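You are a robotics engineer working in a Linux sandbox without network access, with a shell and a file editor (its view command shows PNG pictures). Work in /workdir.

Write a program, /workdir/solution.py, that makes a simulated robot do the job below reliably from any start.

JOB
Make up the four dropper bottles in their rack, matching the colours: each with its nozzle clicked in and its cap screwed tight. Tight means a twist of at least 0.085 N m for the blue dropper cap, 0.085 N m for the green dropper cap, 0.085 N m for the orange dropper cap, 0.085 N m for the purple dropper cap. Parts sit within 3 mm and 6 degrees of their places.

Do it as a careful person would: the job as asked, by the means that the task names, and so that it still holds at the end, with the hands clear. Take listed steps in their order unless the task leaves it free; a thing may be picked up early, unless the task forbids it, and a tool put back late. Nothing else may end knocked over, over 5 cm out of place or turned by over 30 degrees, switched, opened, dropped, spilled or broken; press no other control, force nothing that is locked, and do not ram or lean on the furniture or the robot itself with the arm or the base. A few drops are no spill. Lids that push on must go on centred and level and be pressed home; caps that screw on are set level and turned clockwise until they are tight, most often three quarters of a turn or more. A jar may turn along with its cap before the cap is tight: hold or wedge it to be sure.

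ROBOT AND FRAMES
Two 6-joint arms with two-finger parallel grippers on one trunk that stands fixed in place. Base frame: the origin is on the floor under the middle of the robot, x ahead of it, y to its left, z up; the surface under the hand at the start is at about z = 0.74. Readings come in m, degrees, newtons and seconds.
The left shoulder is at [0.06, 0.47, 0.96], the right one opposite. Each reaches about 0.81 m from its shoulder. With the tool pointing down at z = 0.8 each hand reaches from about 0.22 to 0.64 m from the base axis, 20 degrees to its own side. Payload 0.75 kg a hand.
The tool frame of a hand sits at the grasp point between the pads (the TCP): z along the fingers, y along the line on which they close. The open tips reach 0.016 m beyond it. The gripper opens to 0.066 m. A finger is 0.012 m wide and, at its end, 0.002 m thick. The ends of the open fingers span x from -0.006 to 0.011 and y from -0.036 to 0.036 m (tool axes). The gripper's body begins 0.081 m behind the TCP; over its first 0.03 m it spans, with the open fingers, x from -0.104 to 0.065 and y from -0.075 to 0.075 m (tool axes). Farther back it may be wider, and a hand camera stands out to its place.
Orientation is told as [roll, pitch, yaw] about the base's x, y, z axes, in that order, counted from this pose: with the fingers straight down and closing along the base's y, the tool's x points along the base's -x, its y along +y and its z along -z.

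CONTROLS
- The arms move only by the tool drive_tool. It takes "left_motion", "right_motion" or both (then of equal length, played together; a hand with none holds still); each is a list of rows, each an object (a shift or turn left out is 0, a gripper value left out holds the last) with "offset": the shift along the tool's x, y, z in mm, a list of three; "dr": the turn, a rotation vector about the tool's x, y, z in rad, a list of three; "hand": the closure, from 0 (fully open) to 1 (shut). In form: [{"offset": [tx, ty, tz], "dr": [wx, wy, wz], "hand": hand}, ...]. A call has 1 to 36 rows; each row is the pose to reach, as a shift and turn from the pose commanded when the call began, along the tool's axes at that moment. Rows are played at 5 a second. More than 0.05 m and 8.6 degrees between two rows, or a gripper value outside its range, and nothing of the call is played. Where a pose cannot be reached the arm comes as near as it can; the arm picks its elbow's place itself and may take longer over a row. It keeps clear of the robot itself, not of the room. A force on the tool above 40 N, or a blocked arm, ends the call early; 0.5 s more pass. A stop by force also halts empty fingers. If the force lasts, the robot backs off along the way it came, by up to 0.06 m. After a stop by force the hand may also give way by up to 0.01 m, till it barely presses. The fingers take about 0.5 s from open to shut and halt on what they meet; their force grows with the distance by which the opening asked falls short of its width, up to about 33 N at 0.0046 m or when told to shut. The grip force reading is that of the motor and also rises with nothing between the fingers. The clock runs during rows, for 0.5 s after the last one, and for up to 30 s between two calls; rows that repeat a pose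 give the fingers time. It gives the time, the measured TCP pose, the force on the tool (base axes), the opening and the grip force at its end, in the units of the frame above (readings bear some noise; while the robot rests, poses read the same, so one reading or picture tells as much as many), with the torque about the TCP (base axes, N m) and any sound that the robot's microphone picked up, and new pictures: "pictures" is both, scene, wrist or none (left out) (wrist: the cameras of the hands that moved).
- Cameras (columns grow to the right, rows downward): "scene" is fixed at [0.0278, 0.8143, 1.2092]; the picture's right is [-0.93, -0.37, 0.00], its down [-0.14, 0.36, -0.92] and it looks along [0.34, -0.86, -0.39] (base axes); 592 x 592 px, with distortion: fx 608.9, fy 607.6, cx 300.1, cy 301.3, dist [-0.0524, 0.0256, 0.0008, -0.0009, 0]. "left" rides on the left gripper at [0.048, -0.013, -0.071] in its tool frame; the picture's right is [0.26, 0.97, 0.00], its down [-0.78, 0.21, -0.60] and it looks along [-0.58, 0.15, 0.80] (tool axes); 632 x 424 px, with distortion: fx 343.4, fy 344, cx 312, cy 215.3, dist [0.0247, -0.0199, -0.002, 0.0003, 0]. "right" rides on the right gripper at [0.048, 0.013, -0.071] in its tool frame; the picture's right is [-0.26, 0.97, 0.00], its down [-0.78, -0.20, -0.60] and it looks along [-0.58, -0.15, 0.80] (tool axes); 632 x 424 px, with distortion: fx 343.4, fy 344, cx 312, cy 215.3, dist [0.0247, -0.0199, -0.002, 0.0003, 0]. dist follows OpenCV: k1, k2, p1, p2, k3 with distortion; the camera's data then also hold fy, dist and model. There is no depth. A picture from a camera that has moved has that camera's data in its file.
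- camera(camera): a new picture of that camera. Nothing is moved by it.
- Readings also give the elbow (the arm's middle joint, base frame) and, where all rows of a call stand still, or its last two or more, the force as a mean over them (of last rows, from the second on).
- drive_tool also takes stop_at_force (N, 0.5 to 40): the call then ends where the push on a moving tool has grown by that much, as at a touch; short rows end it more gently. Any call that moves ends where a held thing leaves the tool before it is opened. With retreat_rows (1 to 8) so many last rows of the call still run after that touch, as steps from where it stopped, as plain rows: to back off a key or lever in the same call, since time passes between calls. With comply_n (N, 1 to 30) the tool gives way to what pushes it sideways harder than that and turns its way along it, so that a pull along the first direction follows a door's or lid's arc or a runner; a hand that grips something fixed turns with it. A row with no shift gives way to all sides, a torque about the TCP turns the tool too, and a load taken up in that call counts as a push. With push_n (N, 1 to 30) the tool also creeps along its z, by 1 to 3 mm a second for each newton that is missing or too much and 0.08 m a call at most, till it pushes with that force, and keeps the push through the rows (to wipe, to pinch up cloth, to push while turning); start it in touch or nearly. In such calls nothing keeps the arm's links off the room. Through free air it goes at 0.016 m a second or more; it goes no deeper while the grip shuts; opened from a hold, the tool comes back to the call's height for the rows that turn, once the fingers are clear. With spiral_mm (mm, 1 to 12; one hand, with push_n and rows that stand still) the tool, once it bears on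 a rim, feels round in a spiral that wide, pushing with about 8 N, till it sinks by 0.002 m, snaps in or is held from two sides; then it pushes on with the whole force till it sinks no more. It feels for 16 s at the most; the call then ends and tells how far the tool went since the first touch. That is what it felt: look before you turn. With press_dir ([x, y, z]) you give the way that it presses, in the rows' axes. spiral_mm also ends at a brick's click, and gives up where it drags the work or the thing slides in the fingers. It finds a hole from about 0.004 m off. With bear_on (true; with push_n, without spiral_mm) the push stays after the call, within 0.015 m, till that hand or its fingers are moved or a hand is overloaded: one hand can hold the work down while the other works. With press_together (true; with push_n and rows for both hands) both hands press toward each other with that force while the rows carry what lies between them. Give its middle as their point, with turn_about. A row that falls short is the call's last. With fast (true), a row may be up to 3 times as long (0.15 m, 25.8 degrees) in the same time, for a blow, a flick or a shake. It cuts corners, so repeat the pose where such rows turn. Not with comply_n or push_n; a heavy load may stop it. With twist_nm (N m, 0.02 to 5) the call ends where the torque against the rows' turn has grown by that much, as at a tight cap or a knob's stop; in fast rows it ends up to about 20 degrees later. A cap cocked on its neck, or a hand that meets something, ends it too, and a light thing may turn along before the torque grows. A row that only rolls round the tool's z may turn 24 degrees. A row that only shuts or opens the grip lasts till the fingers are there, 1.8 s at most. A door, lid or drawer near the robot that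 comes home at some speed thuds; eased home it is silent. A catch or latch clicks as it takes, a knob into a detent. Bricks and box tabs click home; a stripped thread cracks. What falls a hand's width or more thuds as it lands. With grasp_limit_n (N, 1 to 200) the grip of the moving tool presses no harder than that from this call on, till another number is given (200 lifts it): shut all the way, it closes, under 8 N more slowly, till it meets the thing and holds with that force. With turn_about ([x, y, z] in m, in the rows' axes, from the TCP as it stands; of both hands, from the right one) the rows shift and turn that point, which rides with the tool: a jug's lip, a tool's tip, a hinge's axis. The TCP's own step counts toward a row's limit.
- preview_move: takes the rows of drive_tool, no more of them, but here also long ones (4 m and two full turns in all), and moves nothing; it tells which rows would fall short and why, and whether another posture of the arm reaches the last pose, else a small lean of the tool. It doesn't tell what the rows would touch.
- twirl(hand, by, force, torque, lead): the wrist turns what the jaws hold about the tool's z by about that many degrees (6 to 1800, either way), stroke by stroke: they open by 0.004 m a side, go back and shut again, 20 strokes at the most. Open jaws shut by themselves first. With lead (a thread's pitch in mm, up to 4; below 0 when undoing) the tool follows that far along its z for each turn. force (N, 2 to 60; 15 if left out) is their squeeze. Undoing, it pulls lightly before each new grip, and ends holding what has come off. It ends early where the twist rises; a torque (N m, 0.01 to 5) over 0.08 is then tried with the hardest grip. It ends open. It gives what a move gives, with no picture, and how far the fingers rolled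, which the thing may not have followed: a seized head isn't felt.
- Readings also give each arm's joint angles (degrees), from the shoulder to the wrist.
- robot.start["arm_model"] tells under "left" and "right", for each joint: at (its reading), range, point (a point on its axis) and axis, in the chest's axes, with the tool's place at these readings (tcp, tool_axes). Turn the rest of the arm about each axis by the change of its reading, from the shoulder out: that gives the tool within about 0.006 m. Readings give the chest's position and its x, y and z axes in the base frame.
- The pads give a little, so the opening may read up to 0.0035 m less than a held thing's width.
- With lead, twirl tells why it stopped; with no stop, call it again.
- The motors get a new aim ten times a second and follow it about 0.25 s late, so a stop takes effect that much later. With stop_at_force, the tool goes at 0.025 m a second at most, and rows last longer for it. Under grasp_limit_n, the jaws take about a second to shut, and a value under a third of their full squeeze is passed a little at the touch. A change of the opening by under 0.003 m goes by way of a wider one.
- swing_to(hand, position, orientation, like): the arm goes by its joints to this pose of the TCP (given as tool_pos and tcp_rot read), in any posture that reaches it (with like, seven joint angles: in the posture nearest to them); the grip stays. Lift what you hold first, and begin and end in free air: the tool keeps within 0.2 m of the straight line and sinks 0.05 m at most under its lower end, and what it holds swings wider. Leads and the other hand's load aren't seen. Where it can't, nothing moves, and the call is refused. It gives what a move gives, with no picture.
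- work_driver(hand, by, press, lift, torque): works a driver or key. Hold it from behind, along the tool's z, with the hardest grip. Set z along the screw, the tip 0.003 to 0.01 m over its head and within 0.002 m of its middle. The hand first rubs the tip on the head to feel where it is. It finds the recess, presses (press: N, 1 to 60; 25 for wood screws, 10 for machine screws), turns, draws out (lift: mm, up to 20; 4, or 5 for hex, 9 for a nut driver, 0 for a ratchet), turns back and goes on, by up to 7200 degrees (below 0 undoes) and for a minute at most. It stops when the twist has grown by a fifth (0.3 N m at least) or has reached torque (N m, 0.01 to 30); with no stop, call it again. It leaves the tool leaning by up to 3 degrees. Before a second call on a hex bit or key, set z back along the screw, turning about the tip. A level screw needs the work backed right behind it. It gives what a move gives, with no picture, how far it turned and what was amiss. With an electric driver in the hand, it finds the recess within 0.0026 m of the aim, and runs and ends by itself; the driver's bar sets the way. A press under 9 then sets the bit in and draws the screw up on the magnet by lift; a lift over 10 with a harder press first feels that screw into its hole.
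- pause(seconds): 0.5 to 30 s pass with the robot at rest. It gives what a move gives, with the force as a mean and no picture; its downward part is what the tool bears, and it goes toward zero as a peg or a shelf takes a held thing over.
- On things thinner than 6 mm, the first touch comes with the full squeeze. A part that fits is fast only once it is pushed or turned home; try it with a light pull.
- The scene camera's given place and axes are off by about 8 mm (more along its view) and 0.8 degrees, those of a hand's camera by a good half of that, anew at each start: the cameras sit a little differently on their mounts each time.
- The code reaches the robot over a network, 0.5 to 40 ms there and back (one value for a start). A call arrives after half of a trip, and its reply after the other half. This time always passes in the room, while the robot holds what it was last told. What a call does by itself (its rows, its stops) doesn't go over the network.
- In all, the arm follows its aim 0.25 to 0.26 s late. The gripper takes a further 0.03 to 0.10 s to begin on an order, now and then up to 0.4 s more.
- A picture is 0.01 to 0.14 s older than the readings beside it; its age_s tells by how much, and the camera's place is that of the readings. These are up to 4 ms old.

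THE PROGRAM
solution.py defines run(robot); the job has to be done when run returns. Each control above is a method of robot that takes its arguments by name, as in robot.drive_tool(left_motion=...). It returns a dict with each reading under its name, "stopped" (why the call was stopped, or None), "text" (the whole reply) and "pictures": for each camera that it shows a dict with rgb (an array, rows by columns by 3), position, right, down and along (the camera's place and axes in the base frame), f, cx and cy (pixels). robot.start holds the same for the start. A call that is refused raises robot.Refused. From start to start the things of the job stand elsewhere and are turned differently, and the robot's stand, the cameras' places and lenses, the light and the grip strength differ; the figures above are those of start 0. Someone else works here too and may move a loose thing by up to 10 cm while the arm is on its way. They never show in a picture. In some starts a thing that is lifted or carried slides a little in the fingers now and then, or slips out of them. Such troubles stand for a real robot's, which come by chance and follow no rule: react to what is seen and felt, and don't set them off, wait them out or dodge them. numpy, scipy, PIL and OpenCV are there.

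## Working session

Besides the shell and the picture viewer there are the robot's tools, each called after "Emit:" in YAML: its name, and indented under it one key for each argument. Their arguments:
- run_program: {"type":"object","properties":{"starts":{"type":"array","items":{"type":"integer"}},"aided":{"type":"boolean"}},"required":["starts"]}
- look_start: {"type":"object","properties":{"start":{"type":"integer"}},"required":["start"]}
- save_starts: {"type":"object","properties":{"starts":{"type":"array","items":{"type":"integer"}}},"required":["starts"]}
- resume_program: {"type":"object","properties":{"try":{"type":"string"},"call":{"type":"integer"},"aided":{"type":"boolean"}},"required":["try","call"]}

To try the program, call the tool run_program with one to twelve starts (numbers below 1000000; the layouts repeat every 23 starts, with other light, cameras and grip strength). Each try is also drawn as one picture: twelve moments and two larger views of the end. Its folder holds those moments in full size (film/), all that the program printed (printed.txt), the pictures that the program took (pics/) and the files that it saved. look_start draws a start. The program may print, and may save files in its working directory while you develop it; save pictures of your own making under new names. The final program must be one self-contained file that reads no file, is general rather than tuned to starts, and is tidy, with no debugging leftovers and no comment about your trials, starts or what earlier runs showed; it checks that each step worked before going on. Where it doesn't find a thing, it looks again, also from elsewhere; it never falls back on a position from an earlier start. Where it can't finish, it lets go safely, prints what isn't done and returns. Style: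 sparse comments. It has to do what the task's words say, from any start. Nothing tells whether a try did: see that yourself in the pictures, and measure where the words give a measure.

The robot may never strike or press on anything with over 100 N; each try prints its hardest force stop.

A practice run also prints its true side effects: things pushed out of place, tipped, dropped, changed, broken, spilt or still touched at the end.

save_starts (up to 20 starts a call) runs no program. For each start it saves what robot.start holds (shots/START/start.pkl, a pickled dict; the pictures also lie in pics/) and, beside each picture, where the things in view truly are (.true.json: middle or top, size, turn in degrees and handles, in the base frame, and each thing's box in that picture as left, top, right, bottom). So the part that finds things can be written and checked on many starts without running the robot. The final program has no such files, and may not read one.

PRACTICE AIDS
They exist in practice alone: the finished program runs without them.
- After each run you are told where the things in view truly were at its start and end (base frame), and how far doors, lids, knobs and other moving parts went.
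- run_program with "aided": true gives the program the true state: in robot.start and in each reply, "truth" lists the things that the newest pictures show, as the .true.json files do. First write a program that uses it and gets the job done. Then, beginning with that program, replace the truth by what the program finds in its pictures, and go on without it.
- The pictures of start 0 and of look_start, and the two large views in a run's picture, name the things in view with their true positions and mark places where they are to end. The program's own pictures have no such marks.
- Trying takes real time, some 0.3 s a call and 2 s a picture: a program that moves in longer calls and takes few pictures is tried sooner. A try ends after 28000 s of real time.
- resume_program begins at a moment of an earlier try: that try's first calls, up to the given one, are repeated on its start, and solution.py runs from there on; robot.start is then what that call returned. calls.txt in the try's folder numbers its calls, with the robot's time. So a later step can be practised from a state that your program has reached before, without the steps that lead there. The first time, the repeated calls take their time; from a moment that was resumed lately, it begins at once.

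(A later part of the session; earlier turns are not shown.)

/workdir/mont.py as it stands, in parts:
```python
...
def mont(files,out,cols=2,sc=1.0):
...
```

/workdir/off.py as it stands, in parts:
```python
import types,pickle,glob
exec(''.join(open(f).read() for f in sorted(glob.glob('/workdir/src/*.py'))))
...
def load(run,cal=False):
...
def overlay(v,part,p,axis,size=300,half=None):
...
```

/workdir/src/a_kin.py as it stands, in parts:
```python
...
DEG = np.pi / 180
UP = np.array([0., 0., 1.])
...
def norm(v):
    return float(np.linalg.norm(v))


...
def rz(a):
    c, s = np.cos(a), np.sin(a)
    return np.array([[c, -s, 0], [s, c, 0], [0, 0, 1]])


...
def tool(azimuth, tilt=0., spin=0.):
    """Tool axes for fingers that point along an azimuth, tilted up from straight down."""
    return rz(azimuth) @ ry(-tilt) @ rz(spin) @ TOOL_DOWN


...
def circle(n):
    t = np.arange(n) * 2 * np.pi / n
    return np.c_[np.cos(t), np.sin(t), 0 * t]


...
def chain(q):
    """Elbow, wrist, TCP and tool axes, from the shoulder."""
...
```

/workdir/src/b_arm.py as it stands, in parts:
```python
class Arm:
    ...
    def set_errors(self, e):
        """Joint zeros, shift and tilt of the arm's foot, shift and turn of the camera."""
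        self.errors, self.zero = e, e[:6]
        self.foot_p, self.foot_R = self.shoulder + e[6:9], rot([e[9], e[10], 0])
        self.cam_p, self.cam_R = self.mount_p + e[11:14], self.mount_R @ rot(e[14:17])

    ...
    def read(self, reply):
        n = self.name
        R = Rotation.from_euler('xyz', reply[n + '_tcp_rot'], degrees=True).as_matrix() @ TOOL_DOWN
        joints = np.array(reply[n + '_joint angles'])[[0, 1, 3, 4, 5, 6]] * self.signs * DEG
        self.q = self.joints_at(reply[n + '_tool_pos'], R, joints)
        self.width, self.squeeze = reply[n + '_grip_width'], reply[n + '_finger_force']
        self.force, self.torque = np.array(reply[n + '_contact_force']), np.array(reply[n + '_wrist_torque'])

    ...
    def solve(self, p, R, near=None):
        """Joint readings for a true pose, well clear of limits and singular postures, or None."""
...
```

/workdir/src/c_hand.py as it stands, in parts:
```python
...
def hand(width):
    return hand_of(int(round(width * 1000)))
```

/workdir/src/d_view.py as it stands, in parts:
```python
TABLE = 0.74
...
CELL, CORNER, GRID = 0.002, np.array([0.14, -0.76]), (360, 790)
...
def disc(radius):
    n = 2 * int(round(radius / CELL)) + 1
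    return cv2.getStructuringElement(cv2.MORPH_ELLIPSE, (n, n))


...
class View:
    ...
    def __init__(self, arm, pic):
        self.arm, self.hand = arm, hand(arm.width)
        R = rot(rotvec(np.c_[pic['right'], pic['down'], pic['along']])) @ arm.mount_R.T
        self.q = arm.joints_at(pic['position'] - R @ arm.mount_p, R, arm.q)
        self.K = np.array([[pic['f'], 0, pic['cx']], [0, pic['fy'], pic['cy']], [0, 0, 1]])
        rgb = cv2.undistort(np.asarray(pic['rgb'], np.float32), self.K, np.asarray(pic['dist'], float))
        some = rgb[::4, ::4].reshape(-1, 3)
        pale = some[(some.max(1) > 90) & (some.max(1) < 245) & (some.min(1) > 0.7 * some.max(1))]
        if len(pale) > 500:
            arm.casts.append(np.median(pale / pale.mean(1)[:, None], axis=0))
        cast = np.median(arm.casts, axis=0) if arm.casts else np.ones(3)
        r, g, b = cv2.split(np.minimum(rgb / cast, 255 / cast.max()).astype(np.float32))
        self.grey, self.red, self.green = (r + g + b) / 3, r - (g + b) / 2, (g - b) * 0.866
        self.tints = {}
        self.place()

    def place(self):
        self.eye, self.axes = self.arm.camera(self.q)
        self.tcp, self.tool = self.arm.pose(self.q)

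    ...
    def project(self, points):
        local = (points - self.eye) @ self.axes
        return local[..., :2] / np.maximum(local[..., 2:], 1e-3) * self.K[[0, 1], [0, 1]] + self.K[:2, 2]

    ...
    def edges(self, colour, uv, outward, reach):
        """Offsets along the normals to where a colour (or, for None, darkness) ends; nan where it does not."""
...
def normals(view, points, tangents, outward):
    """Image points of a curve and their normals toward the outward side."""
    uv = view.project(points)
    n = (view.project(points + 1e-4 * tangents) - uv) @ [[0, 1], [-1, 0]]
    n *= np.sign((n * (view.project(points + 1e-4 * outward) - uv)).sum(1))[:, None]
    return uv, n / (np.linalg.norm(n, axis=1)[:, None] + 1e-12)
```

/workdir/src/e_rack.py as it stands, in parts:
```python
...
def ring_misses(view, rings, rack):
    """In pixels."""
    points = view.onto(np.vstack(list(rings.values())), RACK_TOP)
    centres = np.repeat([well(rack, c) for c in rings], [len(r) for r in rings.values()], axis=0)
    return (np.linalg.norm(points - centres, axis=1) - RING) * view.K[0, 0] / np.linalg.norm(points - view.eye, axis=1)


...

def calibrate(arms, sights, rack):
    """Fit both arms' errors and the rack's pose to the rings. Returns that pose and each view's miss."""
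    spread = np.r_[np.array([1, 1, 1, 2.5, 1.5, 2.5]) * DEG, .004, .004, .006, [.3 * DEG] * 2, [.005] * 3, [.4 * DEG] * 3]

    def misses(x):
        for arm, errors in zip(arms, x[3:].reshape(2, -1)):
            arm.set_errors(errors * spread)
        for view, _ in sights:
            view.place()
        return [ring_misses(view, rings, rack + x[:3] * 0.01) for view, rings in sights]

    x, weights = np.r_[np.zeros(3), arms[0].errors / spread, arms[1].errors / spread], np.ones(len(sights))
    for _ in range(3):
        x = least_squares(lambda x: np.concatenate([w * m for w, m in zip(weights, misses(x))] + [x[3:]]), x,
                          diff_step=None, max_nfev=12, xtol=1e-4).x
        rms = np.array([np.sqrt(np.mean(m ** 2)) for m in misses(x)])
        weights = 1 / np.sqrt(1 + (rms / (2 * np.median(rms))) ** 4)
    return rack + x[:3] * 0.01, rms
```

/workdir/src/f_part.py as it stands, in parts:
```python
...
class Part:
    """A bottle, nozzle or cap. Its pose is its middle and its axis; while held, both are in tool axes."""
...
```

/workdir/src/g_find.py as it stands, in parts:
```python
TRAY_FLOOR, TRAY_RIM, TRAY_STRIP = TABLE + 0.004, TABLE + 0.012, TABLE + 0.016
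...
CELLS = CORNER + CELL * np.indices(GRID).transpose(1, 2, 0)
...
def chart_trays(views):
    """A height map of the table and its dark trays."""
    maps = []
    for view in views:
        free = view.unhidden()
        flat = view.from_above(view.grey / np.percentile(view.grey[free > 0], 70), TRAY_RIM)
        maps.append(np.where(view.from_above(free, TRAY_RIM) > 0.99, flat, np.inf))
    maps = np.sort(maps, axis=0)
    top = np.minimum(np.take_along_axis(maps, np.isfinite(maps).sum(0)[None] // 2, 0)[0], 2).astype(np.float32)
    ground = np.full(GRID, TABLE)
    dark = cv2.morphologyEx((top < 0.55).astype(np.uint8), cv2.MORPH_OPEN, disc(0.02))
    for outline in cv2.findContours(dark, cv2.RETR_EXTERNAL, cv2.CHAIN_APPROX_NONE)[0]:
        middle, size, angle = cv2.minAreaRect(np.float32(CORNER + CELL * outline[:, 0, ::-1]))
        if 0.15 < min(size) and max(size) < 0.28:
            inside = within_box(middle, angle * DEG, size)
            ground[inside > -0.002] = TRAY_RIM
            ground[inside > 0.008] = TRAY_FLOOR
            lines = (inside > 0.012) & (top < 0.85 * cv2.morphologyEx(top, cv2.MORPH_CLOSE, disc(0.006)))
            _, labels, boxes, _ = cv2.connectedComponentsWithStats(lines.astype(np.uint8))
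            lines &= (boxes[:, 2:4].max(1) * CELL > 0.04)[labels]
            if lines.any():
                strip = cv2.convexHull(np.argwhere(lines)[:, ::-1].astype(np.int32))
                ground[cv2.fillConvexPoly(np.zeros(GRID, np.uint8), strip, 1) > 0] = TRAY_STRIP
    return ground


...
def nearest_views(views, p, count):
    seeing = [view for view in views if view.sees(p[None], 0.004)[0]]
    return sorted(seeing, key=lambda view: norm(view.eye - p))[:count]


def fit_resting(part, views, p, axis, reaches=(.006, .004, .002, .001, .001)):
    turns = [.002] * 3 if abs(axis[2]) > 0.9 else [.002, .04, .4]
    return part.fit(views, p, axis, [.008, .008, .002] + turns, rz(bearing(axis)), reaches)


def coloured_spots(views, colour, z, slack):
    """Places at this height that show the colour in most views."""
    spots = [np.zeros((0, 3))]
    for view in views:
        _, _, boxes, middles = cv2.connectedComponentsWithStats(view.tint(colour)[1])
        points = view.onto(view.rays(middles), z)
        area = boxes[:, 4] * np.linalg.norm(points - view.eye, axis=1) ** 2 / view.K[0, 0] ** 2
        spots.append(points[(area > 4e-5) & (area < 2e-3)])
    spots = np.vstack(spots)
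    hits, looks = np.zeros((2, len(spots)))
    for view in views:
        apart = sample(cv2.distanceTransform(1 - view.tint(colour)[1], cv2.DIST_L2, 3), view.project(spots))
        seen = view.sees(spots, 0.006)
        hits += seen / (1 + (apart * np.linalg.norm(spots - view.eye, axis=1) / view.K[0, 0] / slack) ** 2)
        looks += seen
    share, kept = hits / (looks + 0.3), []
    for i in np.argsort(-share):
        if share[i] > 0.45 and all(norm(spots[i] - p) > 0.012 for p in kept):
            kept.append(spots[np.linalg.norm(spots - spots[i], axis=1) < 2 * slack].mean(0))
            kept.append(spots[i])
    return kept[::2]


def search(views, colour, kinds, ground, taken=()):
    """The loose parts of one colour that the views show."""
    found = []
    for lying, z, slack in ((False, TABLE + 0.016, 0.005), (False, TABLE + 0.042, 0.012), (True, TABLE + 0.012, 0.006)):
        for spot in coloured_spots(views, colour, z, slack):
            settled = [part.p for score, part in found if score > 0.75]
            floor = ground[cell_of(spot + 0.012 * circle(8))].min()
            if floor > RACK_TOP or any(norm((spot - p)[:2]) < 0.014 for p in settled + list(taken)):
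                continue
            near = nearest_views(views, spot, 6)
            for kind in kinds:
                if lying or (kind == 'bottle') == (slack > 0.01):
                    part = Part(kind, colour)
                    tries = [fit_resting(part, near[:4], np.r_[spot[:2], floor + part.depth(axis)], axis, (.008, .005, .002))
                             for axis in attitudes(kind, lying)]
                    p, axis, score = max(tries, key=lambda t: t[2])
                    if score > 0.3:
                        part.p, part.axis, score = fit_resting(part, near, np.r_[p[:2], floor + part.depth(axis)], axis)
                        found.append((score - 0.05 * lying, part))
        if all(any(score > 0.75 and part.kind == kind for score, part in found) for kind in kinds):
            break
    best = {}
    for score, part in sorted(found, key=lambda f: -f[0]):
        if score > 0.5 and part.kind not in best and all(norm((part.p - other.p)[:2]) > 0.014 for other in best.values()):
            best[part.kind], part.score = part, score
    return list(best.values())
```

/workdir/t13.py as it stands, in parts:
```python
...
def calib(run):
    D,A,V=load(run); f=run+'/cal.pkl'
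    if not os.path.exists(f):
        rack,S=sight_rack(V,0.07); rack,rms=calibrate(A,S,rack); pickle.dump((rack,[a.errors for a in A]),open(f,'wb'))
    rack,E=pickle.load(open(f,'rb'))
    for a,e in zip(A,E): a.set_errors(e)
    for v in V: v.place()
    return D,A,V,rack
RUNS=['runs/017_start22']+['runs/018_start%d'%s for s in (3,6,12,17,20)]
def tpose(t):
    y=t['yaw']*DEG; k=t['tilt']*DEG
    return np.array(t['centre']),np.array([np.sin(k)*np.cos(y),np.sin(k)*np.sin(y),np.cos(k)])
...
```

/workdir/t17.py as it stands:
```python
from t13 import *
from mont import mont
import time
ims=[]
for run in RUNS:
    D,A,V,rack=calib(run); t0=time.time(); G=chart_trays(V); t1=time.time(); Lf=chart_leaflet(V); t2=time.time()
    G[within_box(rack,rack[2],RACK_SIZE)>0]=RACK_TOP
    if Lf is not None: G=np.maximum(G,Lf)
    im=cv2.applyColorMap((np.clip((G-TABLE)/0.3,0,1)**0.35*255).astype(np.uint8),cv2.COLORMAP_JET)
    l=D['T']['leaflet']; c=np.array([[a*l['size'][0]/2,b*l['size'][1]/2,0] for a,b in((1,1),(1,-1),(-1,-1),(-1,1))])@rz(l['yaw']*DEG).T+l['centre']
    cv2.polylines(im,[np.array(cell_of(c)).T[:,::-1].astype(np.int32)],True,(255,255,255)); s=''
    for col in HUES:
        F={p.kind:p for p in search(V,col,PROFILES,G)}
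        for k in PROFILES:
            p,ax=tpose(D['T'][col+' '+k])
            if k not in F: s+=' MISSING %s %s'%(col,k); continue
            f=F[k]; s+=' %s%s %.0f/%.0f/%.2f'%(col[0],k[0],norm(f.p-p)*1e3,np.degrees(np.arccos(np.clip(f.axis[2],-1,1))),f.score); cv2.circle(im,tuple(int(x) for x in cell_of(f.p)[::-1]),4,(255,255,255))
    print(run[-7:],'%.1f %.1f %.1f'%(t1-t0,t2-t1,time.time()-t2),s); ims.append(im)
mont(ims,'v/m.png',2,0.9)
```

```bash
cd /workdir; python - <<'E'
s=open('src/g_find.py').read()
s=s.replace("spots.append(points[(area > 4e-5) & (area < 2e-3)])","spots.append(points[(area > 4e-5) & (area < 2e-3) & (abs(points[:, :2] - [0.48, 0]) < [0.32, 0.8]).all(1)])")
open('src/g_find.py','w').write(s)
E
python t17.py
```

```text
start22 0.8 2.0 10.9  bb 2/0/0.80 bn 2/0/0.79 bc 2/0/0.86 MISSING green bottle gn 3/0/0.74 gc 7/0/0.62 ob 2/0/0.67 on 3/0/0.81 oc 2/0/0.76 pb 2/0/0.75 pn 2/0/0.52 pc 2/0/0.76
_start3 0.7 1.7 10.6  MISSING blue bottle bn 5/0/0.73 bc 6/0/0.88 gb 5/0/0.83 gn 5/0/0.92 gc 6/0/0.92 ob 3/0/0.90 on 5/0/0.95 oc 5/0/0.93 pb 3/0/0.74 pn 6/0/0.74 pc 5/0/0.91
_start6 0.7 1.7 8.6  MISSING blue bottle bn 2/0/0.88 bc 2/0/0.91 gb 3/0/0.84 gn 3/0/0.90 gc 3/0/0.85 ob 4/0/0.93 on 2/0/0.90 oc 2/0/0.87 pb 3/0/0.80 pn 3/109/0.69 pc 1/0/0.82
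start12 0.6 1.5 8.3  MISSING blue bottle bn 2/0/0.74 bc 3/0/0.73 gb 2/0/0.79 gn 2/0/0.89 gc 2/0/0.86 ob 1/0/0.90 on 2/0/0.78 oc 1/0/0.84 pb 2/0/0.83 pn 1/0/0.89 pc 3/0/0.78
start17 0.7 1.9 18.3  bb 4/0/0.78 bn 7/0/0.76 bc 8/180/0.62 MISSING green bottle gn 7/0/0.76 gc 7/0/0.66 ob 7/0/0.77 on 8/0/0.64 oc 7/0/0.92 pb 4/0/0.74 pn 9/0/0.82 pc 6/0/0.80
start20 0.7 1.5 12.3  bb 2/0/0.72 bn 2/0/0.72 bc 5/180/0.92 gb 2/0/0.74 gn 4/100/0.70 gc 2/0/0.81 ob 1/0/0.80 on 2/0/0.90 oc 2/0/0.83 MISSING purple bottle pn 5/0/0.68 pc 4/0/0.73
```

View /workdir/v/m.png

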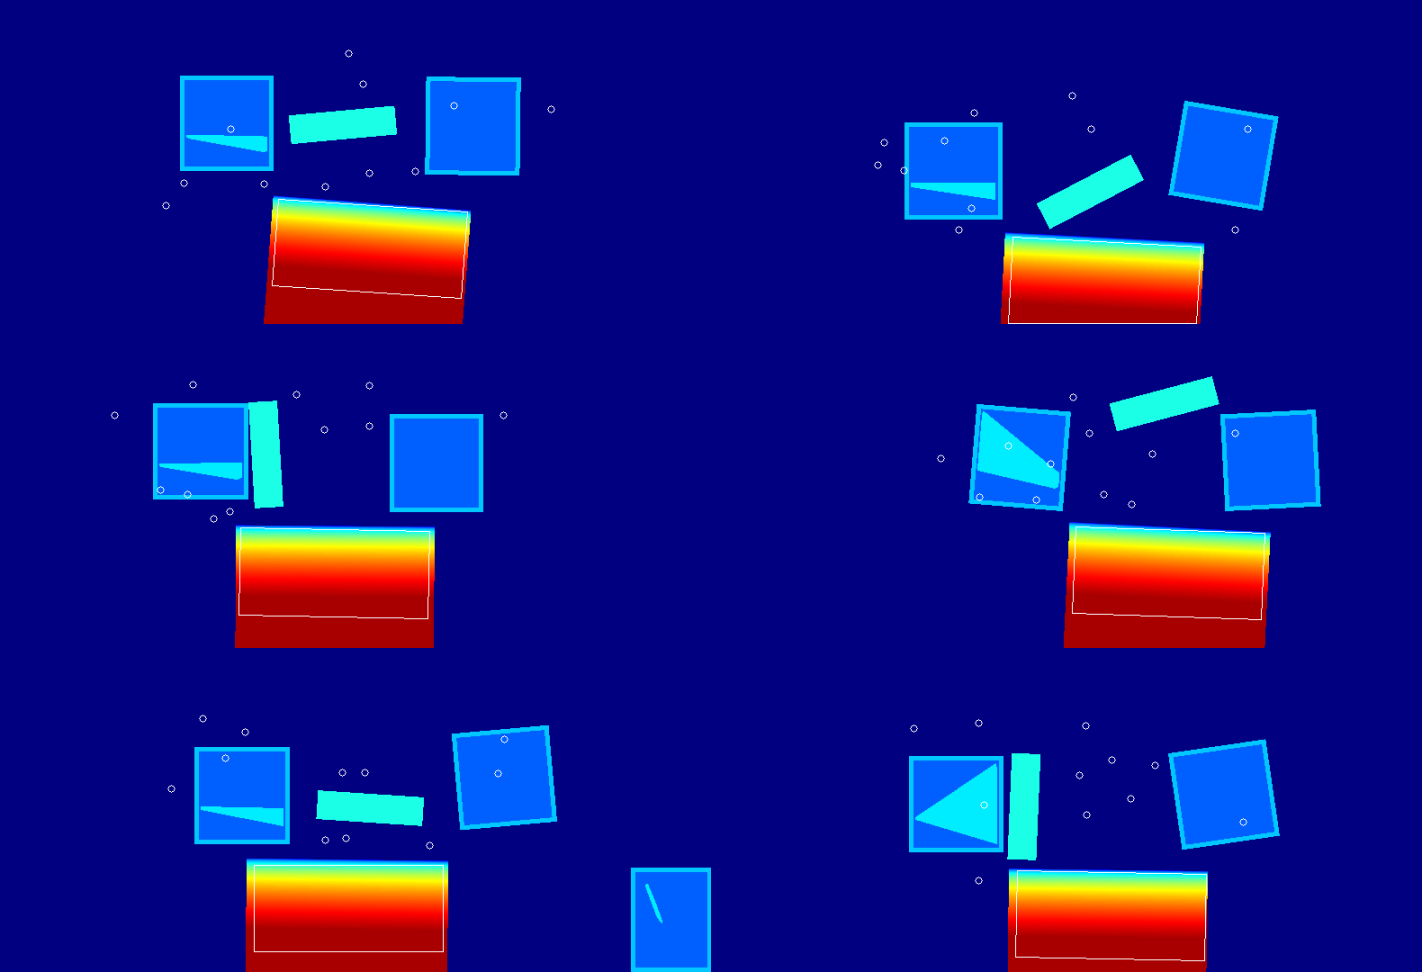

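```bash
cd /workdir; cat > t18.py <<'E'
from t13 import *
from mont import mont
ims=[]
for run,c in ((RUNS[0],'green'),(RUNS[1],'blue'),(RUNS[2],'blue'),(RUNS[3],'blue'),(RUNS[4],'green'),(RUNS[5],'purple')):
    D,A,V,rack=calib(run); P=Part('bottle',c); p,ax=tpose(D['T'][c+' bottle'])
    sp=coloured_spots(V,c,TABLE+.042,.012); near=nearest_views(V,p,6)
    q,a,sc=fit_resting(P,near,p,ax)
    print(run,p,len(sp),sorted(round(norm((s-p)[:2])*1e3) for s in sp)[:3],len(near),(q-p)*1e3,sc)
    ims+=[overlay(v,P,q,a,150) for v in near]+[np.zeros((150,150,3),np.uint8)]*(6-len(near))
mont(ims,'v/n.png',6)
E
python t18.py
```

```text
runs/017_start22 [0.29 0.25 0.77] 23 [19, 19, 246] 6 [-1.24 -1.42  0.2 ] 0.6517043035824073
runs/018_start3 [0.45 0.2  0.77] 30 [15, 16, 18] 6 [-3.41 -3.12  0.4 ] 0.8742456717279133
runs/018_start6 [0.48 0.05 0.77] 29 [17, 18, 19] 6 [-3.58  2.02 -0.2 ] 0.8136842722782937
runs/018_start12 [0.26 0.48 0.77] 21 [21, 21, 151] 6 [ 1.87  0.26 -0.34] 0.8767933148563591
runs/018_start17 [0.6  0.32 0.77] 19 [25, 26, 251] 6 [-3.92 -4.44  0.3 ] 0.6769665714312979
runs/018_start20 [0.3  0.18 0.77] 22 [19, 258, 259] 2 [-0.37 -1.34  0.9 ] 0.587815420380551
```

```bash
cd /workdir; python - <<'E'
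s=open('src/g_find.py').read()
a=s.index("            lines = (inside > 0.012)"); b=s.index("    return ground\n")
s=s[:a]+'''            creases = 1 - top / cv2.morphologyEx(top, cv2.MORPH_CLOSE, disc(0.008))
            for way in rz(angle * DEG)[:2, :2].T:
                row = np.rint((CELLS - middle) @ way / CELL).astype(int) + 100
                depth = np.bincount(row[inside > 0.016], creases[inside > 0.016].clip(0, 0.4), 200) / (min(size) / CELL)
                if DBG: print((depth[60:140] * 100).astype(int))
                edge = np.argmax(depth)
                if depth[edge] > 0.12:
                    side = 1 if depth[edge + 5:edge + 19].sum() > depth[edge - 18:edge - 4].sum() else -1
                    ground[(inside > 0) & (abs(row - edge - 8 * side) <= 9)] = TRAY_STRIP
'''+s[b:]
s=s.replace("def coloured_spots(views, colour, z, slack):\n    \"\"\"Places at this height that show the colour in most views.\"\"\"","def coloured_spots(views, colour, z, radius):\n    \"\"\"Places at this height that show the colour, within the radius, in most views.\"\"\"")
s=s.replace("        area = boxes","        away = (points - view.eye) * [1, 1, 0]\n        points += away / np.linalg.norm(away, axis=1)[:, None] * (radius - 0.005) * 1.6\n        area = boxes")
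s=s.replace("/ slack) ** 2","/ radius) ** 2").replace("< 2 * slack].mean(0)","< 0.01].mean(0)").replace("(False, TABLE + 0.042, 0.012)","(False, TABLE + 0.037, 0.012)").replace("z, slack in","z, radius in").replace("z, slack):","z, radius):").replace("(slack > 0.01)","(radius > 0.01)")
open('src/g_find.py','w').write(s)
E
sed -i 's/^import types,pickle,glob/import types,pickle,glob; DBG=0/' off.py
cat > t19.py <<'E'
from t13 import *
import off; off.DBG=1; np.set_printoptions(linewidth=400)
for r in RUNS[3:5]:
    D,A,V,rack=calib(r); chart_trays(V)
E
python t19.py | tr -s ' '; python t17.py
```

```text
[2 1 1 1 0 0 1 1 2 1 0 0 1 1 2 3 3 2 3 1 3 2 2 3 1 1 1 0 0 0 0 0 0 0 0 0 0 0 0 0 0 0 0 0 0 0 0 0 0 0 0 0 0 0 0 0 1 1 1 1 1 0 0 0 0 0 0 0 0 0 0 0 0 0 0 0 0 0 0 0]
[1 0 0 0 0 1 1 1 2 2 2 3 3 2 2 2 2 1 1 1 1 2 2 2 1 1 1 1 1 1 1 0 0 0 0 0 0 0 0 0 0 0 0 0 0 0 0 0 0 0 0 0 0 0 0 0 0 0 0 0 0 0 0 0 0 0 0 0 0 0 0 0 0 0 0 0 0 0 1 1]
[3 3 3 4 4 5 6 5 4 3 3 3 2 2 2 2 3 3 3 3 3 3 3 3 4 4 5 6 5 4 3 4 4 3 3 3 2 2 2 3 3 3 3 3 3 3 3 4 4 5 5 5 4 3 3 3 2 3 3 4 4 5 5 5 5 4 4 4 5 6 6 6 5 5 4 4 4 4 4 5]
[ 8 7 4 2 1 1 1 1 1 1 2 2 5 7 9 9 8 4 1 1 1 2 21 33 33 31 30 19 6 0 0 0 0 0 1 1 2 2 2 2 3 2 1 1 1 1 1 0 0 1 2 2 2 2 2 2 2 2 1 1 0 0 1 0 0 0 1 0 0 0 0 1 0 0 0 0 0 0 0 0]
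[0 0 0 0 2 1 1 1 1 1 2 4 4 5 5 5 5 5 5 4 4 5 5 5 7 7 6 6 5 4 3 2 2 2 1 1 1 1 1 1 2 2 2 2 2 2 2 2 2 2 2 2 1 1 1 1 1 1 2 1 1 2 2 1 1 1 1 1 1 1 1 1 1 1 1 2 0 0 0 0]
[1 1 1 1 1 1 1 1 1 1 1 1 1 1 1 1 1 1 1 1 1 1 1 1 0 0 0 0 0 0 1 1 1 1 1 1 1 2 2 2 2 2 2 2 2 2 2 2 2 2 2 2 1 2 2 2 2 2 2 3 4 3 2 2 2 2 2 3 4 5 5 5 4 3 3 3 2 2 2 2]
[2 2 3 3 3 3 2 2 2 2 2 2 2 2 2 2 2 2 2 2 2 2 2 2 3 3 3 3 2 2 2 2 2 2 1 1 1 1 1 1 1 1 1 1 2 2 3 3 3 2 1 1 1 1 1 1 1 1 1 1 1 1 1 1 2 2 2 3 3 3 3 2 1 1 1 1 1 1 1 1]
[ 0 0 0 1 1 3 4 6 6 5 1 1 1 3 7 9 10 9 5 3 1 1 1 6 33 17 7 4 2 1 0 0 0 0 0 0 0 0 0 0 0 0 0 0 0 0 0 0 0 0 0 0 0 0 0 0 0 0 0 0 0 0 0 0 0 0 0 0 0 0 0 1 1 1 2 2 1 1 1 0]
[2 2 2 1 1 2 2 1 1 1 0 0 0 0 0 0 0 0 0 0 0 0 1 1 2 2 3 3 3 2 3 3 3 3 3 3 2 2 2 2 3 3 3 3 2 1 1 1 1 1 1 2 2 2 1 1 1 1 1 1 1 1 1 1 1 1 1 1 1 1 1 1 1 1 1 1 1 1 1 1]
[1 1 0 0 0 0 0 0 0 0 0 0 0 0 1 1 2 2 3 3 2 2 2 2 2 1 1 1 1 2 2 2 1 0 1 0 0 1 1 1 1 1 2 3 2 2 3 3 2 2 3 3 3 2 2 1 1 2 2 2 2 2 2 2 1 1 0 0 1 1 1 1 1 1 1 1 1 1 1 1]
start22 0.6 1.9 11.0  bb 2/0/0.80 bn 2/0/0.79 bc 2/0/0.86 gb 2/0/0.73 gn 3/0/0.74 gc 7/0/0.62 ob 2/0/0.72 on 3/0/0.81 oc 2/0/0.76 pb 2/0/0.75 pn 2/0/0.52 pc 2/0/0.76
_start3 0.7 1.7 9.6  bb 5/0/0.88 bn 5/0/0.73 bc 6/0/0.88 gb 5/0/0.83 gn 5/0/0.92 gc 6/0/0.92 ob 3/0/0.90 on 5/0/0.95 oc 5/0/0.93 pb 3/0/0.74 pn 6/0/0.74 pc 5/0/0.91
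_start6 0.6 1.7 5.0  bb 3/0/0.79 bn 2/0/0.88 bc 2/0/0.91 gb 4/0/0.82 gn 3/0/0.90 gc 3/0/0.85 ob 4/0/0.93 on 2/0/0.90 oc 2/0/0.87 pb 3/0/0.80 pn 3/109/0.69 pc 1/0/0.82
start12 0.6 1.4 7.4  bb 2/0/0.88 bn 2/0/0.74 bc 3/0/0.73 gb 2/0/0.79 gn 2/0/0.89 gc 2/0/0.86 ob 1/0/0.90 on 2/0/0.78 oc 1/0/0.84 pb 2/0/0.84 pn 1/0/0.89 pc 3/0/0.78
start17 0.6 1.7 16.8  bb 4/0/0.78 bn 7/0/0.76 bc 8/180/0.62 gb 6/0/0.68 gn 7/0/0.76 gc 7/0/0.66 ob 7/0/0.68 on 8/0/0.64 oc 7/0/0.92 pb 4/0/0.70 pn 9/0/0.82 pc 6/0/0.80
start20 0.7 1.5 11.0  bb 2/0/0.75 bn 2/0/0.72 bc 5/180/0.92 gb 2/0/0.74 gn 4/100/0.71 gc 2/0/0.81 ob 1/0/0.80 on 2/0/0.90 oc 2/0/0.83 MISSING purple bottle pn 5/0/0.68 pc 4/0/0.73
```

```bash
cd /workdir; sed -i '/if DBG: print((depth/d' src/g_find.py; cat > t20.py <<'E'
from t13 import *
from mont import mont
ims=[]
for run in RUNS:
    D,A,V,rack=calib(run)
    for a in A:
        vs=[v for v in V if v.arm is a]; g=np.percentile([v.grey for v in vs],70,axis=0); v=vs[0]; w=np.mean([p[4] for p in D['pics'] if p[1]==a.name])
        for s in (-1,1):
            P=np.array([[x,s*(w/2+y),z] for x in(-.006,.006) for y,z in((0,.016),(.002,.016),(0,.006))]); uv=v.project(v.tcp+P@v.tool.T); c=uv.mean(0); k=4
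            im=cv2.warpAffine((np.clip(g/180,0,1)**.5*255).astype(np.uint8),np.array([[k,0,95-k*c[0]],[0,k,95-k*c[1]]]),(190,190),flags=cv2.INTER_CUBIC); im=cv2.cvtColor(im,8)
            for u,col in zip(uv,[(0,0,255),(0,255,0),(255,0,0)]*2): cv2.circle(im,tuple(int(x) for x in (u-c)*k+95),2,col,-1)
            ims.append(im)
mont(ims,'v/m.png',8)
E
python t20.py
```

```text
(no output)
```

View /workdir/v/m.png

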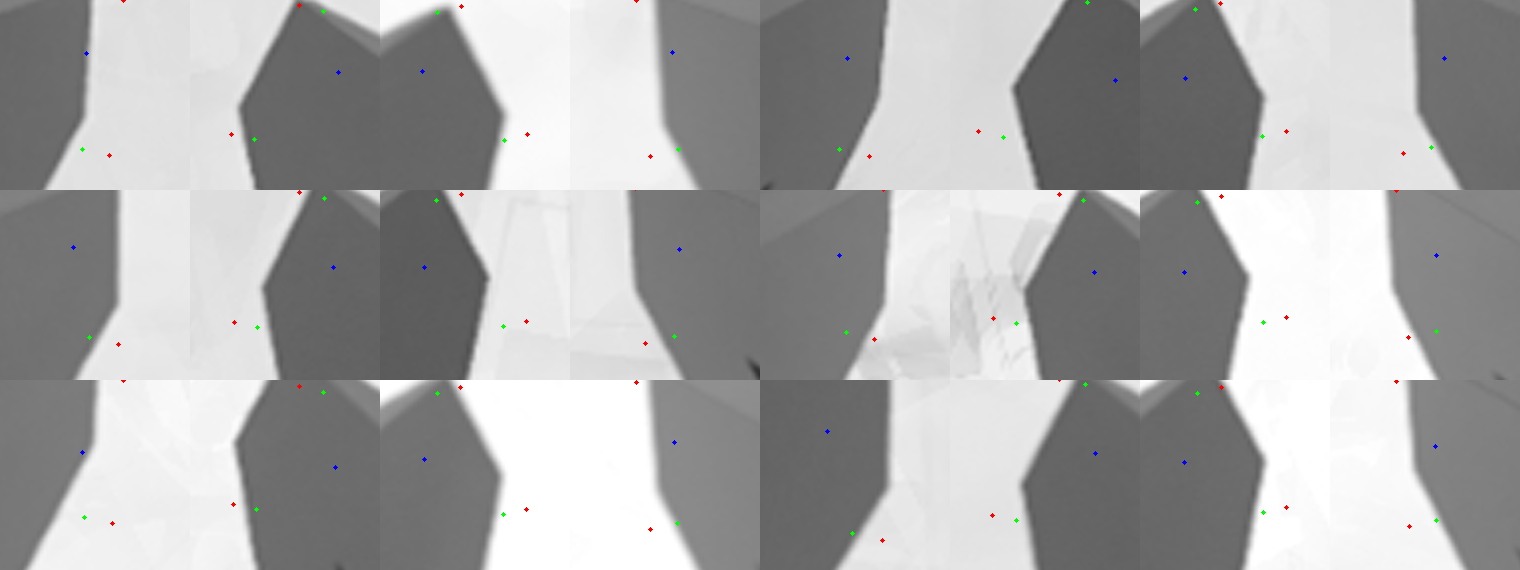

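```bash
cd /workdir; cat > t21.py <<'E'
from t13 import *
C=np.array([0.0045,0.0135,0.3,0.0008])  # half width, z tip, slope, dy
def curves(w,C):
    a,zt,S,dy=C; t=np.linspace(0,1,7)[:,None]; out=[]
    for s in(-1,1):
        y=s*(w/2+dy)
        out.append((np.array([-a*.6,y,zt])+t*[a*1.2,0,0],np.tile([1.,0,0],(7,1)),np.tile([0,0,1.],(7,1))))
        out.append((np.array([-a,y,zt])+(0.003+0.012*t)*[-S,0,-1],np.tile([S,0,1.],(7,1)),np.tile([-1.,0,0],(7,1))))
    return [np.vstack(x) for x in zip(*out)]
items=[]
for run in RUNS:
    D,A,V,rack=calib(run)
    for a in A: items.append((a,[v for v in V if v.arm is a],np.mean([p[4] for p in D['pics'] if p[1]==a.name]),np.zeros(3)))
def uvn(v,w,C,d):
    P,T,O=curves(w,C); return normals(v,v.tcp+(P+d)@v.tool.T,T@v.tool.T,O@v.tool.T)
for it in range(4):
    obs=[]
    for a,vs,w,d in items:
        uv,n=uvn(vs[0],w,C,d); o=np.nanmedian([v.edges(None,uv,n,[12,5,3,3][it]) for v in vs],axis=0); obs.append(uv+n*o[:,None])
    def res(x):
        r=[]
        for (a,vs,w,_),o,d in zip(items,obs,x[4:].reshape(-1,3)):
            uv,n=uvn(vs[0],w,x[:4]*[1e-3,1e-3,1,1e-3],d*1e-3); r+=[np.nan_to_num(((o-uv)*n).sum(1)),d/3]
        return np.concatenate(r+[[(x[0]-4.5)*0.1]])
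    s=least_squares(res,np.r_[C*[1e3,1e3,1,1e3],np.concatenate([i[3] for i in items])*1e3],loss='soft_l1'); C=s.x[:4]*[1e-3,1e-3,1,1e-3]
    for i,d in zip(items,s.x[4:].reshape(-1,3)): i[3][:]=d*1e-3
    print(s.x[:4],np.sqrt(np.mean(s.fun**2)))
print(s.x[4:].reshape(-1,3).T); print([round(i[2],4) for i in items]); print(s.fun[:28])
E
python t21.py 2>&1 | grep -v Warn
```

```text
  uv,n=uvn(vs[0],w,C,d); o=np.nanmedian([v.edges(None,uv,n,[12,5,3,3][it]) for v in vs],axis=0); obs.append(uv+n*o[:,None])
[ 3.82 18.16  0.19  1.38] 1.7346626853844072
[ 3.59 18.4   0.18  1.27] 0.5886903058079898
[ 3.55 18.34  0.18  1.24] 0.5514125090864406
[ 3.55 18.34  0.18  1.24] 0.5500251682865906
[[-0.76 -0.66 -0.03  0.09 -0.14  0.76 -0.75  0.34  0.84 -0.01 -0.22  0.62]
 [-1.28  0.12  0.7   0.25  0.41 -1.09  1.05 -1.4  -1.77 -0.05  0.58  0.16]
 [-0.97 -1.63  0.32 -0.92 -0.16  0.38  0.13  0.52  2.14 -0.45  0.14  0.64]]
[np.float64(0.0662), np.float64(0.066), np.float64(0.0656), np.float64(0.0659), np.float64(0.0658), np.float64(0.0657), np.float64(0.0658), np.float64(0.0661), np.float64(0.066), np.float64(0.0657), np.float64(0.0659), np.float64(0.0659)]
[ 0.64  0.69  0.66  0.61  0.61  0.48  0.5  -0.08 -0.16 -0.43 -0.72 -0.86 -1.29 -1.32 -0.19 -0.38 -0.47 -0.36 -0.26 -0.21 -0.31 -0.04  0.08  0.18  0.29  0.43  0.66  0.86]
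```

```bash
cd /workdir; sed -i 's/^C=np.array(\[0.0045,0.0135,0.3,0.0008\])/C=np.array([0.0036,0.018,0.2,0.0012,0.])/; s/a,zt,S,dy=C/a,zt,S,dy,Sy=C/; s/\*\[-S,0,-1\],np.tile(\[S,0,1.\]/*[-S,s*Sy,-1],np.tile([S,-s*Sy,1.]/; s/x\[4:\]/x[5:]/g; s/x\[:4\]/x[:5]/g; s/\[1e-3,1e-3,1,1e-3\]/[1e-3,1e-3,1,1e-3,1]/g; s/\[1e3,1e3,1,1e3\]/[1e3,1e3,1,1e3,1]/' t21.py; sed -i 's/print(s.x\[:5\],/print(s.x[:5].round(3).tolist(),/' t21.py; python t21.py 2>&1 | grep -v "Warn\|uvn\|float64"
```

```text
[3.185, 17.645, 0.346, 0.952, 0.091] 0.2535626610221962
[3.18, 17.638, 0.345, 0.944, 0.091] 0.24906911737332446
[3.181, 17.638, 0.345, 0.944, 0.091] 0.24848269151177613
[3.181, 17.639, 0.345, 0.945, 0.091] 0.24844890222460136
[[-0.73 -0.62  0.17  0.01 -0.23  0.77 -0.78  0.33  0.87 -0.05 -0.21  0.61]
 [-1.27  0.11  0.69  0.24  0.43 -1.1   1.05 -1.42 -1.78 -0.07  0.57  0.15]
 [-0.98 -1.64  0.48 -0.97 -0.23  0.34  0.13  0.54  2.18 -0.48  0.13  0.64]]
[ 0.15  0.15  0.22  0.05  0.14  0.07 -0.06 -0.13 -0.03 -0.14 -0.05 -0.22 -0.02 -0.15  0.05 -0.17 -0.17 -0.14 -0.09 -0.02 -0.01  0.13  0.03 -0.11  0.04  0.18  0.22  0.07]
```

```bash
cd /workdir; python - <<'E'
s=open('src/e_rack.py').read()
a=s.index("def calibrate(")
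s=s[:a]+'''def finger_outline(view):
    """Image points and normals along the ends of both fingers."""
    t, curves = np.linspace(0, 1, 7)[:, None], []
    for side in (-1, 1):
        corner, back = np.array([-0.0032, side * (view.width / 2 + 0.00095), 0.0176]), np.array([-0.345, side * 0.091, -1])
        curves += [(corner + (0.0013 + 0.0038 * t) * [1, 0, 0], [1, 0, 0], UP), (corner + (0.003 + 0.012 * t) * back, back, [-1, 0, 0])]
    points, along, outward = [np.vstack([np.broadcast_to(c[i], (7, 3)) for c in curves]) @ view.tool.T for i in range(3)]
    return normals(view, view.tcp + points, along, outward)


def finger_edges(views, reach):
    uv, n = finger_outline(views[0])
    offsets = np.ma.masked_invalid([view.edges(None, uv, n, reach) for view in views])
    return views[0], uv + n * np.ma.median(offsets, axis=0).filled(np.nan)[:, None]


def calibrate(arms, sights, rack):
    """Fit both arms' errors and the rack's pose to the rings and fingertips seen. Returns that pose and each view's miss."""
    spread = np.r_[np.array([1, 1, 1, 2.5, 1.5, 2.5]) * DEG, .004, .004, .006, [.3 * DEG] * 2, [.005] * 3, [.4 * DEG] * 3]

    def ring_errors(x):
        for arm, errors in zip(arms, x[3:].reshape(2, -1)):
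            arm.set_errors(errors * spread)
        for view, _ in sights:
            view.place()
        return [ring_misses(view, rings, rack + x[:3] * 0.01) for view, rings in sights]

    def all_errors(x):
        errors = [w * m for w, m in zip(weights, ring_errors(x))] + [x[3:]]
        for view, found in fingers:
            uv, n = finger_outline(view)
            errors.append(6 * np.arcsinh(np.nan_to_num(((found - uv) * n).sum(1)) / 3))
        return np.concatenate(errors)

    x, weights, fingers = np.r_[np.zeros(3), arms[0].errors / spread, arms[1].errors / spread], np.ones(len(sights)), []
    for reach in (14, 5, 3, 3):
        x = least_squares(all_errors, x, max_nfev=12, xtol=1e-4).x
        rms = np.array([np.sqrt(np.mean(m ** 2)) for m in ring_errors(x)])
        weights = 1 / np.sqrt(1 + (rms / (2 * np.median(rms))) ** 4)
        own = [[view for view, _ in sights if view.arm is arm] for arm in arms]
        fingers = [finger_edges(views, reach) for views in own if len(views) > 3]
    return rack + x[:3] * 0.01, rms
'''
open('src/e_rack.py','w').write(s)
s=open('src/d_view.py').read()
s=s.replace("self.arm, self.hand = arm, hand(arm.width)","self.arm, self.width, self.hand = arm, arm.width, hand(arm.width)")
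open('src/d_view.py','w').write(s)
E
rm runs/*/cal.pkl; python t13.py | cut -c1-150; python t21.py 2>&1 | grep -v "Warn\|uvn\|float64" | tail -5
cat > t22.py <<'E'
from t13 import *
def tau(q):
    def U(q):
        e,w,p,R=chain(q); return np.array([e[2],w[2],p[2],R[2,0]*.05])
    return np.array([(U(q+1e-5*d)-U(q))/1e-5 for d in np.eye(6)])
rows=[]
for k,run in enumerate(RUNS):
    D=pickle.load(open(run+'/data.pkl','rb')); Lg=D['log']
    for i,(what,kw,r,pre,post) in enumerate(Lg[:-1]):
        if what=='swing_to':
            a=kw['hand']=='right'; aim=Lg[i+1][3][a][0]
            aim=np.delete(kw['like'],2)*DEG*(Rr if a else L).signs
            rows.append((2*k+a,aim-post[a],post[a]-pre[a][1],tau(post[a])))
for j in range(6):
    for s in(-1,1):
        R=[r for r in rows if r[2][j]*s>2*DEG]; y=np.array([r[1][j] for r in R])/DEG; X=np.array([np.r_[1,r[3][j],abs(r[3][j][2])] for r in R])
        c=np.linalg.solve(X.T@X+1e-3*np.eye(6),X.T@y); e=y-X@c; g=np.array([r[0] for r in R]); m=np.array([e[g==i].mean() if (g==i).any() else 0 for i in range(12)])
        print(j,s,len(R),'mean %.2f sd %.2f -> %.2f -> %.2f'%(y.mean(),y.std(),e.std(),(e-m[g]).std()),c)
E
python t22.py
```

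```text
runs/017_start22 [ 0.43 -1.18] 0.3202295527254364
   bottle  8 [-2.3 -1.1 -0.6] 0.80 | 3 [-1.5 -1.7  0.7] 0.80 | 2 [-4.2  0.  -0.7] 0.81 | 4 [-1.9 -1.7  0.4] 0.77 |
   nozzle  8 [-2.2 -0.8  0. ] 0.74 | 5 [-2.  -1.7 -1.8] 0.75 | 8 [-2.5 -1.  -0.6] 0.80 | 3 [ 3.3 -4.2 -7.2] 0.59 |
   cap  7 [-1.4 -1.6  0.5] 0.85 | 3 [ 4.4 -3.9 -6.4] 0.65 | 8 [-2.  -1.6  0.6] 0.80 | 8 [-1.5 -1.4 -0.2] 0.79 |
0.32131218910217285
runs/018_start3 [-1.53 -1.48] -0.4312553197889173
   bottle  8 [-3.1 -2.5  0.6] 0.85 | 7 [-3.6 -1.6  1.4] 0.81 | 4 [-1.4 -1.8 -1.7] 0.90 | 5 [-2.5 -1.7 -1. ] 0.79 |
   nozzle  4 [-4.1 -1.4  1.2] 0.79 | 3 [-3.7 -1.6  1.8] 0.91 | 4 [-3.7 -1.5  1.3] 0.95 | 6 [-3.7 -2.8  1.9] 0.77 |
   cap  1 [  5.8   0.7 -15.6] 0.91 | 4 [-4.  -1.9  1.4] 0.93 | 8 [-3.7 -1.8  1.1] 0.94 | 8 [-3.8 -1.8  1.1] 0.91 |
0.2927722930908203
runs/018_start6 [-1.83 -0.32] 0.36859457224730363
   bottle  6 [-3.1  1.9 -0.3] 0.79 | 4 [-2.8  1.1  0.2] 0.79 | 2 [-3.4  1.4 -0.7] 0.87 | 8 [-2.7  1.1  0. ] 0.75 |
   nozzle  8 [-1.2  2.1  0.4] 0.85 | 7 [-1.1  2.2  0.6] 0.88 | 4 [-1.5  2.7  1.5] 0.87 |
   cap  8 [-1.8  0.2  0.5] 0.86 | 8 [-3.1  0.9  0.5] 0.88 | 8 [-1.8  0.8  0.6] 0.88 | 7 [0.  0.8 0.6] 0.78 |
0.2907981872558594
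runs/018_start12 [ 2.   -1.08] -0.267936700855941
   bottle  8 [ 1.8 -0.3  0.2] 0.83 | 5 [-1.3 -2.4 -0.8] 0.82 | 5 [-0.3 -2.  -1. ] 0.91 | 6 [ 1.8 -1.  -0.4] 0.84 |
   nozzle  7 [-1.6 -2.6  0.5] 0.79 | 5 [-2.3 -2.3  0.7] 0.92 | 5 [-2.2 -2.2  0.9] 0.93 | 7 [-1.7 -1.4  0.1] 0.82 |
   cap  3 [-3.1 -2.5  1.4] 0.88 | 5 [-1.6 -2.6 -0. ] 0.92 | 8 [-1.  -2.   0.2] 0.95 | 4 [-2.6 -3.6  0.8] 0.91 |
0.34299159049987793
runs/018_start17 [-4.17 -4.53] -0.646209572353456
   bottle  5 [-4.4 -3.2  1.2] 0.86 | 3 [-5.  -5.1 -0.5] 0.77 | 8 [-5.9 -5.3 -0. ] 0.82 | 6 [-4.8 -4.6  0.6] 0.79 |
   nozzle  8 [-7.1 -3.7  0.7] 0.73 | 8 [-6.7 -3.7  0.7] 0.69 | 4 [-7.7 -3.7  0.9] 0.63 | 3 [-6.2 -5.6  0.1] 0.67 |
   cap  4 [-7.9 -3.7 -1.3] 0.59 | 8 [-6.5 -4.   0.4] 0.66 | 3 [-5.9 -3.7  0.1] 0.84 | 8 [-6.  -3.7  0.9] 0.73 |
0.31873488426208496
runs/018_start20 [-2.6 -4.1] -0.40972863839536444
   bottle  3 [ 1.9 -1.2 -0.5] 0.85 | 7 [-1.3 -1.6  0.3] 0.74 | 8 [-0.4 -0.7 -0. ] 0.66 | 1 [  4.2  -3.4 -15.3] 0.66 |
   nozzle  5 [-1.9 -0.9 -0.2] 0.73 | 5 [-2.3 -0.7  0.2] 0.89 | 6 [-5.6 -0.4  1.6] 0.68 |
   cap  8 [-4.3 -3.1 -0.2] 0.90 | 6 [-0.7 -0.3  0.3] 0.68 | 8 [-1.5 -1.5  0.1] 0.76 | 6 [-3.8 -1.4  0.2] 0.66 |
0.3088231086730957
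[3.276, 17.763, 0.357, 1.006, 0.097] 0.09473371316618308
[[-0.08 -0.05  0.05  0.03 -0.01  0.14 -0.12  0.02 -0.02 -0.02  0.    0.17]
 [ 0.02 -0.03  0.06 -0.02  0.02 -0.06  0.07 -0.05  0.02 -0.03  0.02 -0.03]
 [-0.02 -0.11  0.03 -0.05 -0.02  0.07  0.08 -0.03  0.07 -0.03 -0.03  0.03]]
[-0.06 -0.02 -0.03 -0.11 -0.09 -0.18 -0.24 -0.07  0.08  0.02  0.16  0.05  0.29  0.2   0.18 -0.02 -0.04  0.03  0.09  0.14  0.12  0.13 -0.04 -0.15 -0.12  0.02 -0.1  -0.24]
0 -1 131 mean -0.08 sd 0.13 -> 0.13 -> 0.12 [-0.08  0.    0.    0.    0.    0.  ]
0 1 124 mean 0.05 sd 0.16 -> 0.16 -> 0.15 [0.05 0.   0.   0.   0.   0.  ]
1 -1 125 mean -1.55 sd 0.49 -> 0.10 -> 0.10 [ 0.37 -0.51  2.61  1.15 -1.46 -1.15]
1 1 130 mean -0.23 sd 0.18 -> 0.13 -> 0.12 [ 0.69 -1.69  2.55  0.07  0.87 -0.07]
2 -1 140 mean -0.95 sd 0.22 -> 0.22 -> 0.20 [-1.31  0.   -2.31  0.48 -1.06 -0.48]
2 1 130 mean 0.06 sd 0.16 -> 0.16 -> 0.15 [ 0.01  0.    0.43 -0.22  1.12  0.22]
3 -1 81 mean -0.27 sd 0.31 -> 0.26 -> 0.24 [-0.17  0.    0.    2.57 -0.8  -0.72]
3 1 66 mean 0.35 sd 0.24 -> 0.21 -> 0.21 [ 0.26  0.    0.    2.   -0.47  0.66]
4 -1 112 mean -0.32 sd 0.21 -> 0.19 -> 0.18 [-0.12  0.    0.    0.96 -2.44 -2.03]
4 1 136 mean 0.21 sd 0.20 -> 0.18 -> 0.18 [0.1  0.   0.   1.48 0.97 3.22]
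5 -1 133 mean -0.20 sd 0.25 -> 0.24 -> 0.23 [-0.22  0.    0.    0.   -3.1   0.  ]
5 1 136 mean 0.18 sd 0.26 -> 0.25 -> 0.24 [ 0.19  0.    0.    0.   -3.77  0.  ]
```

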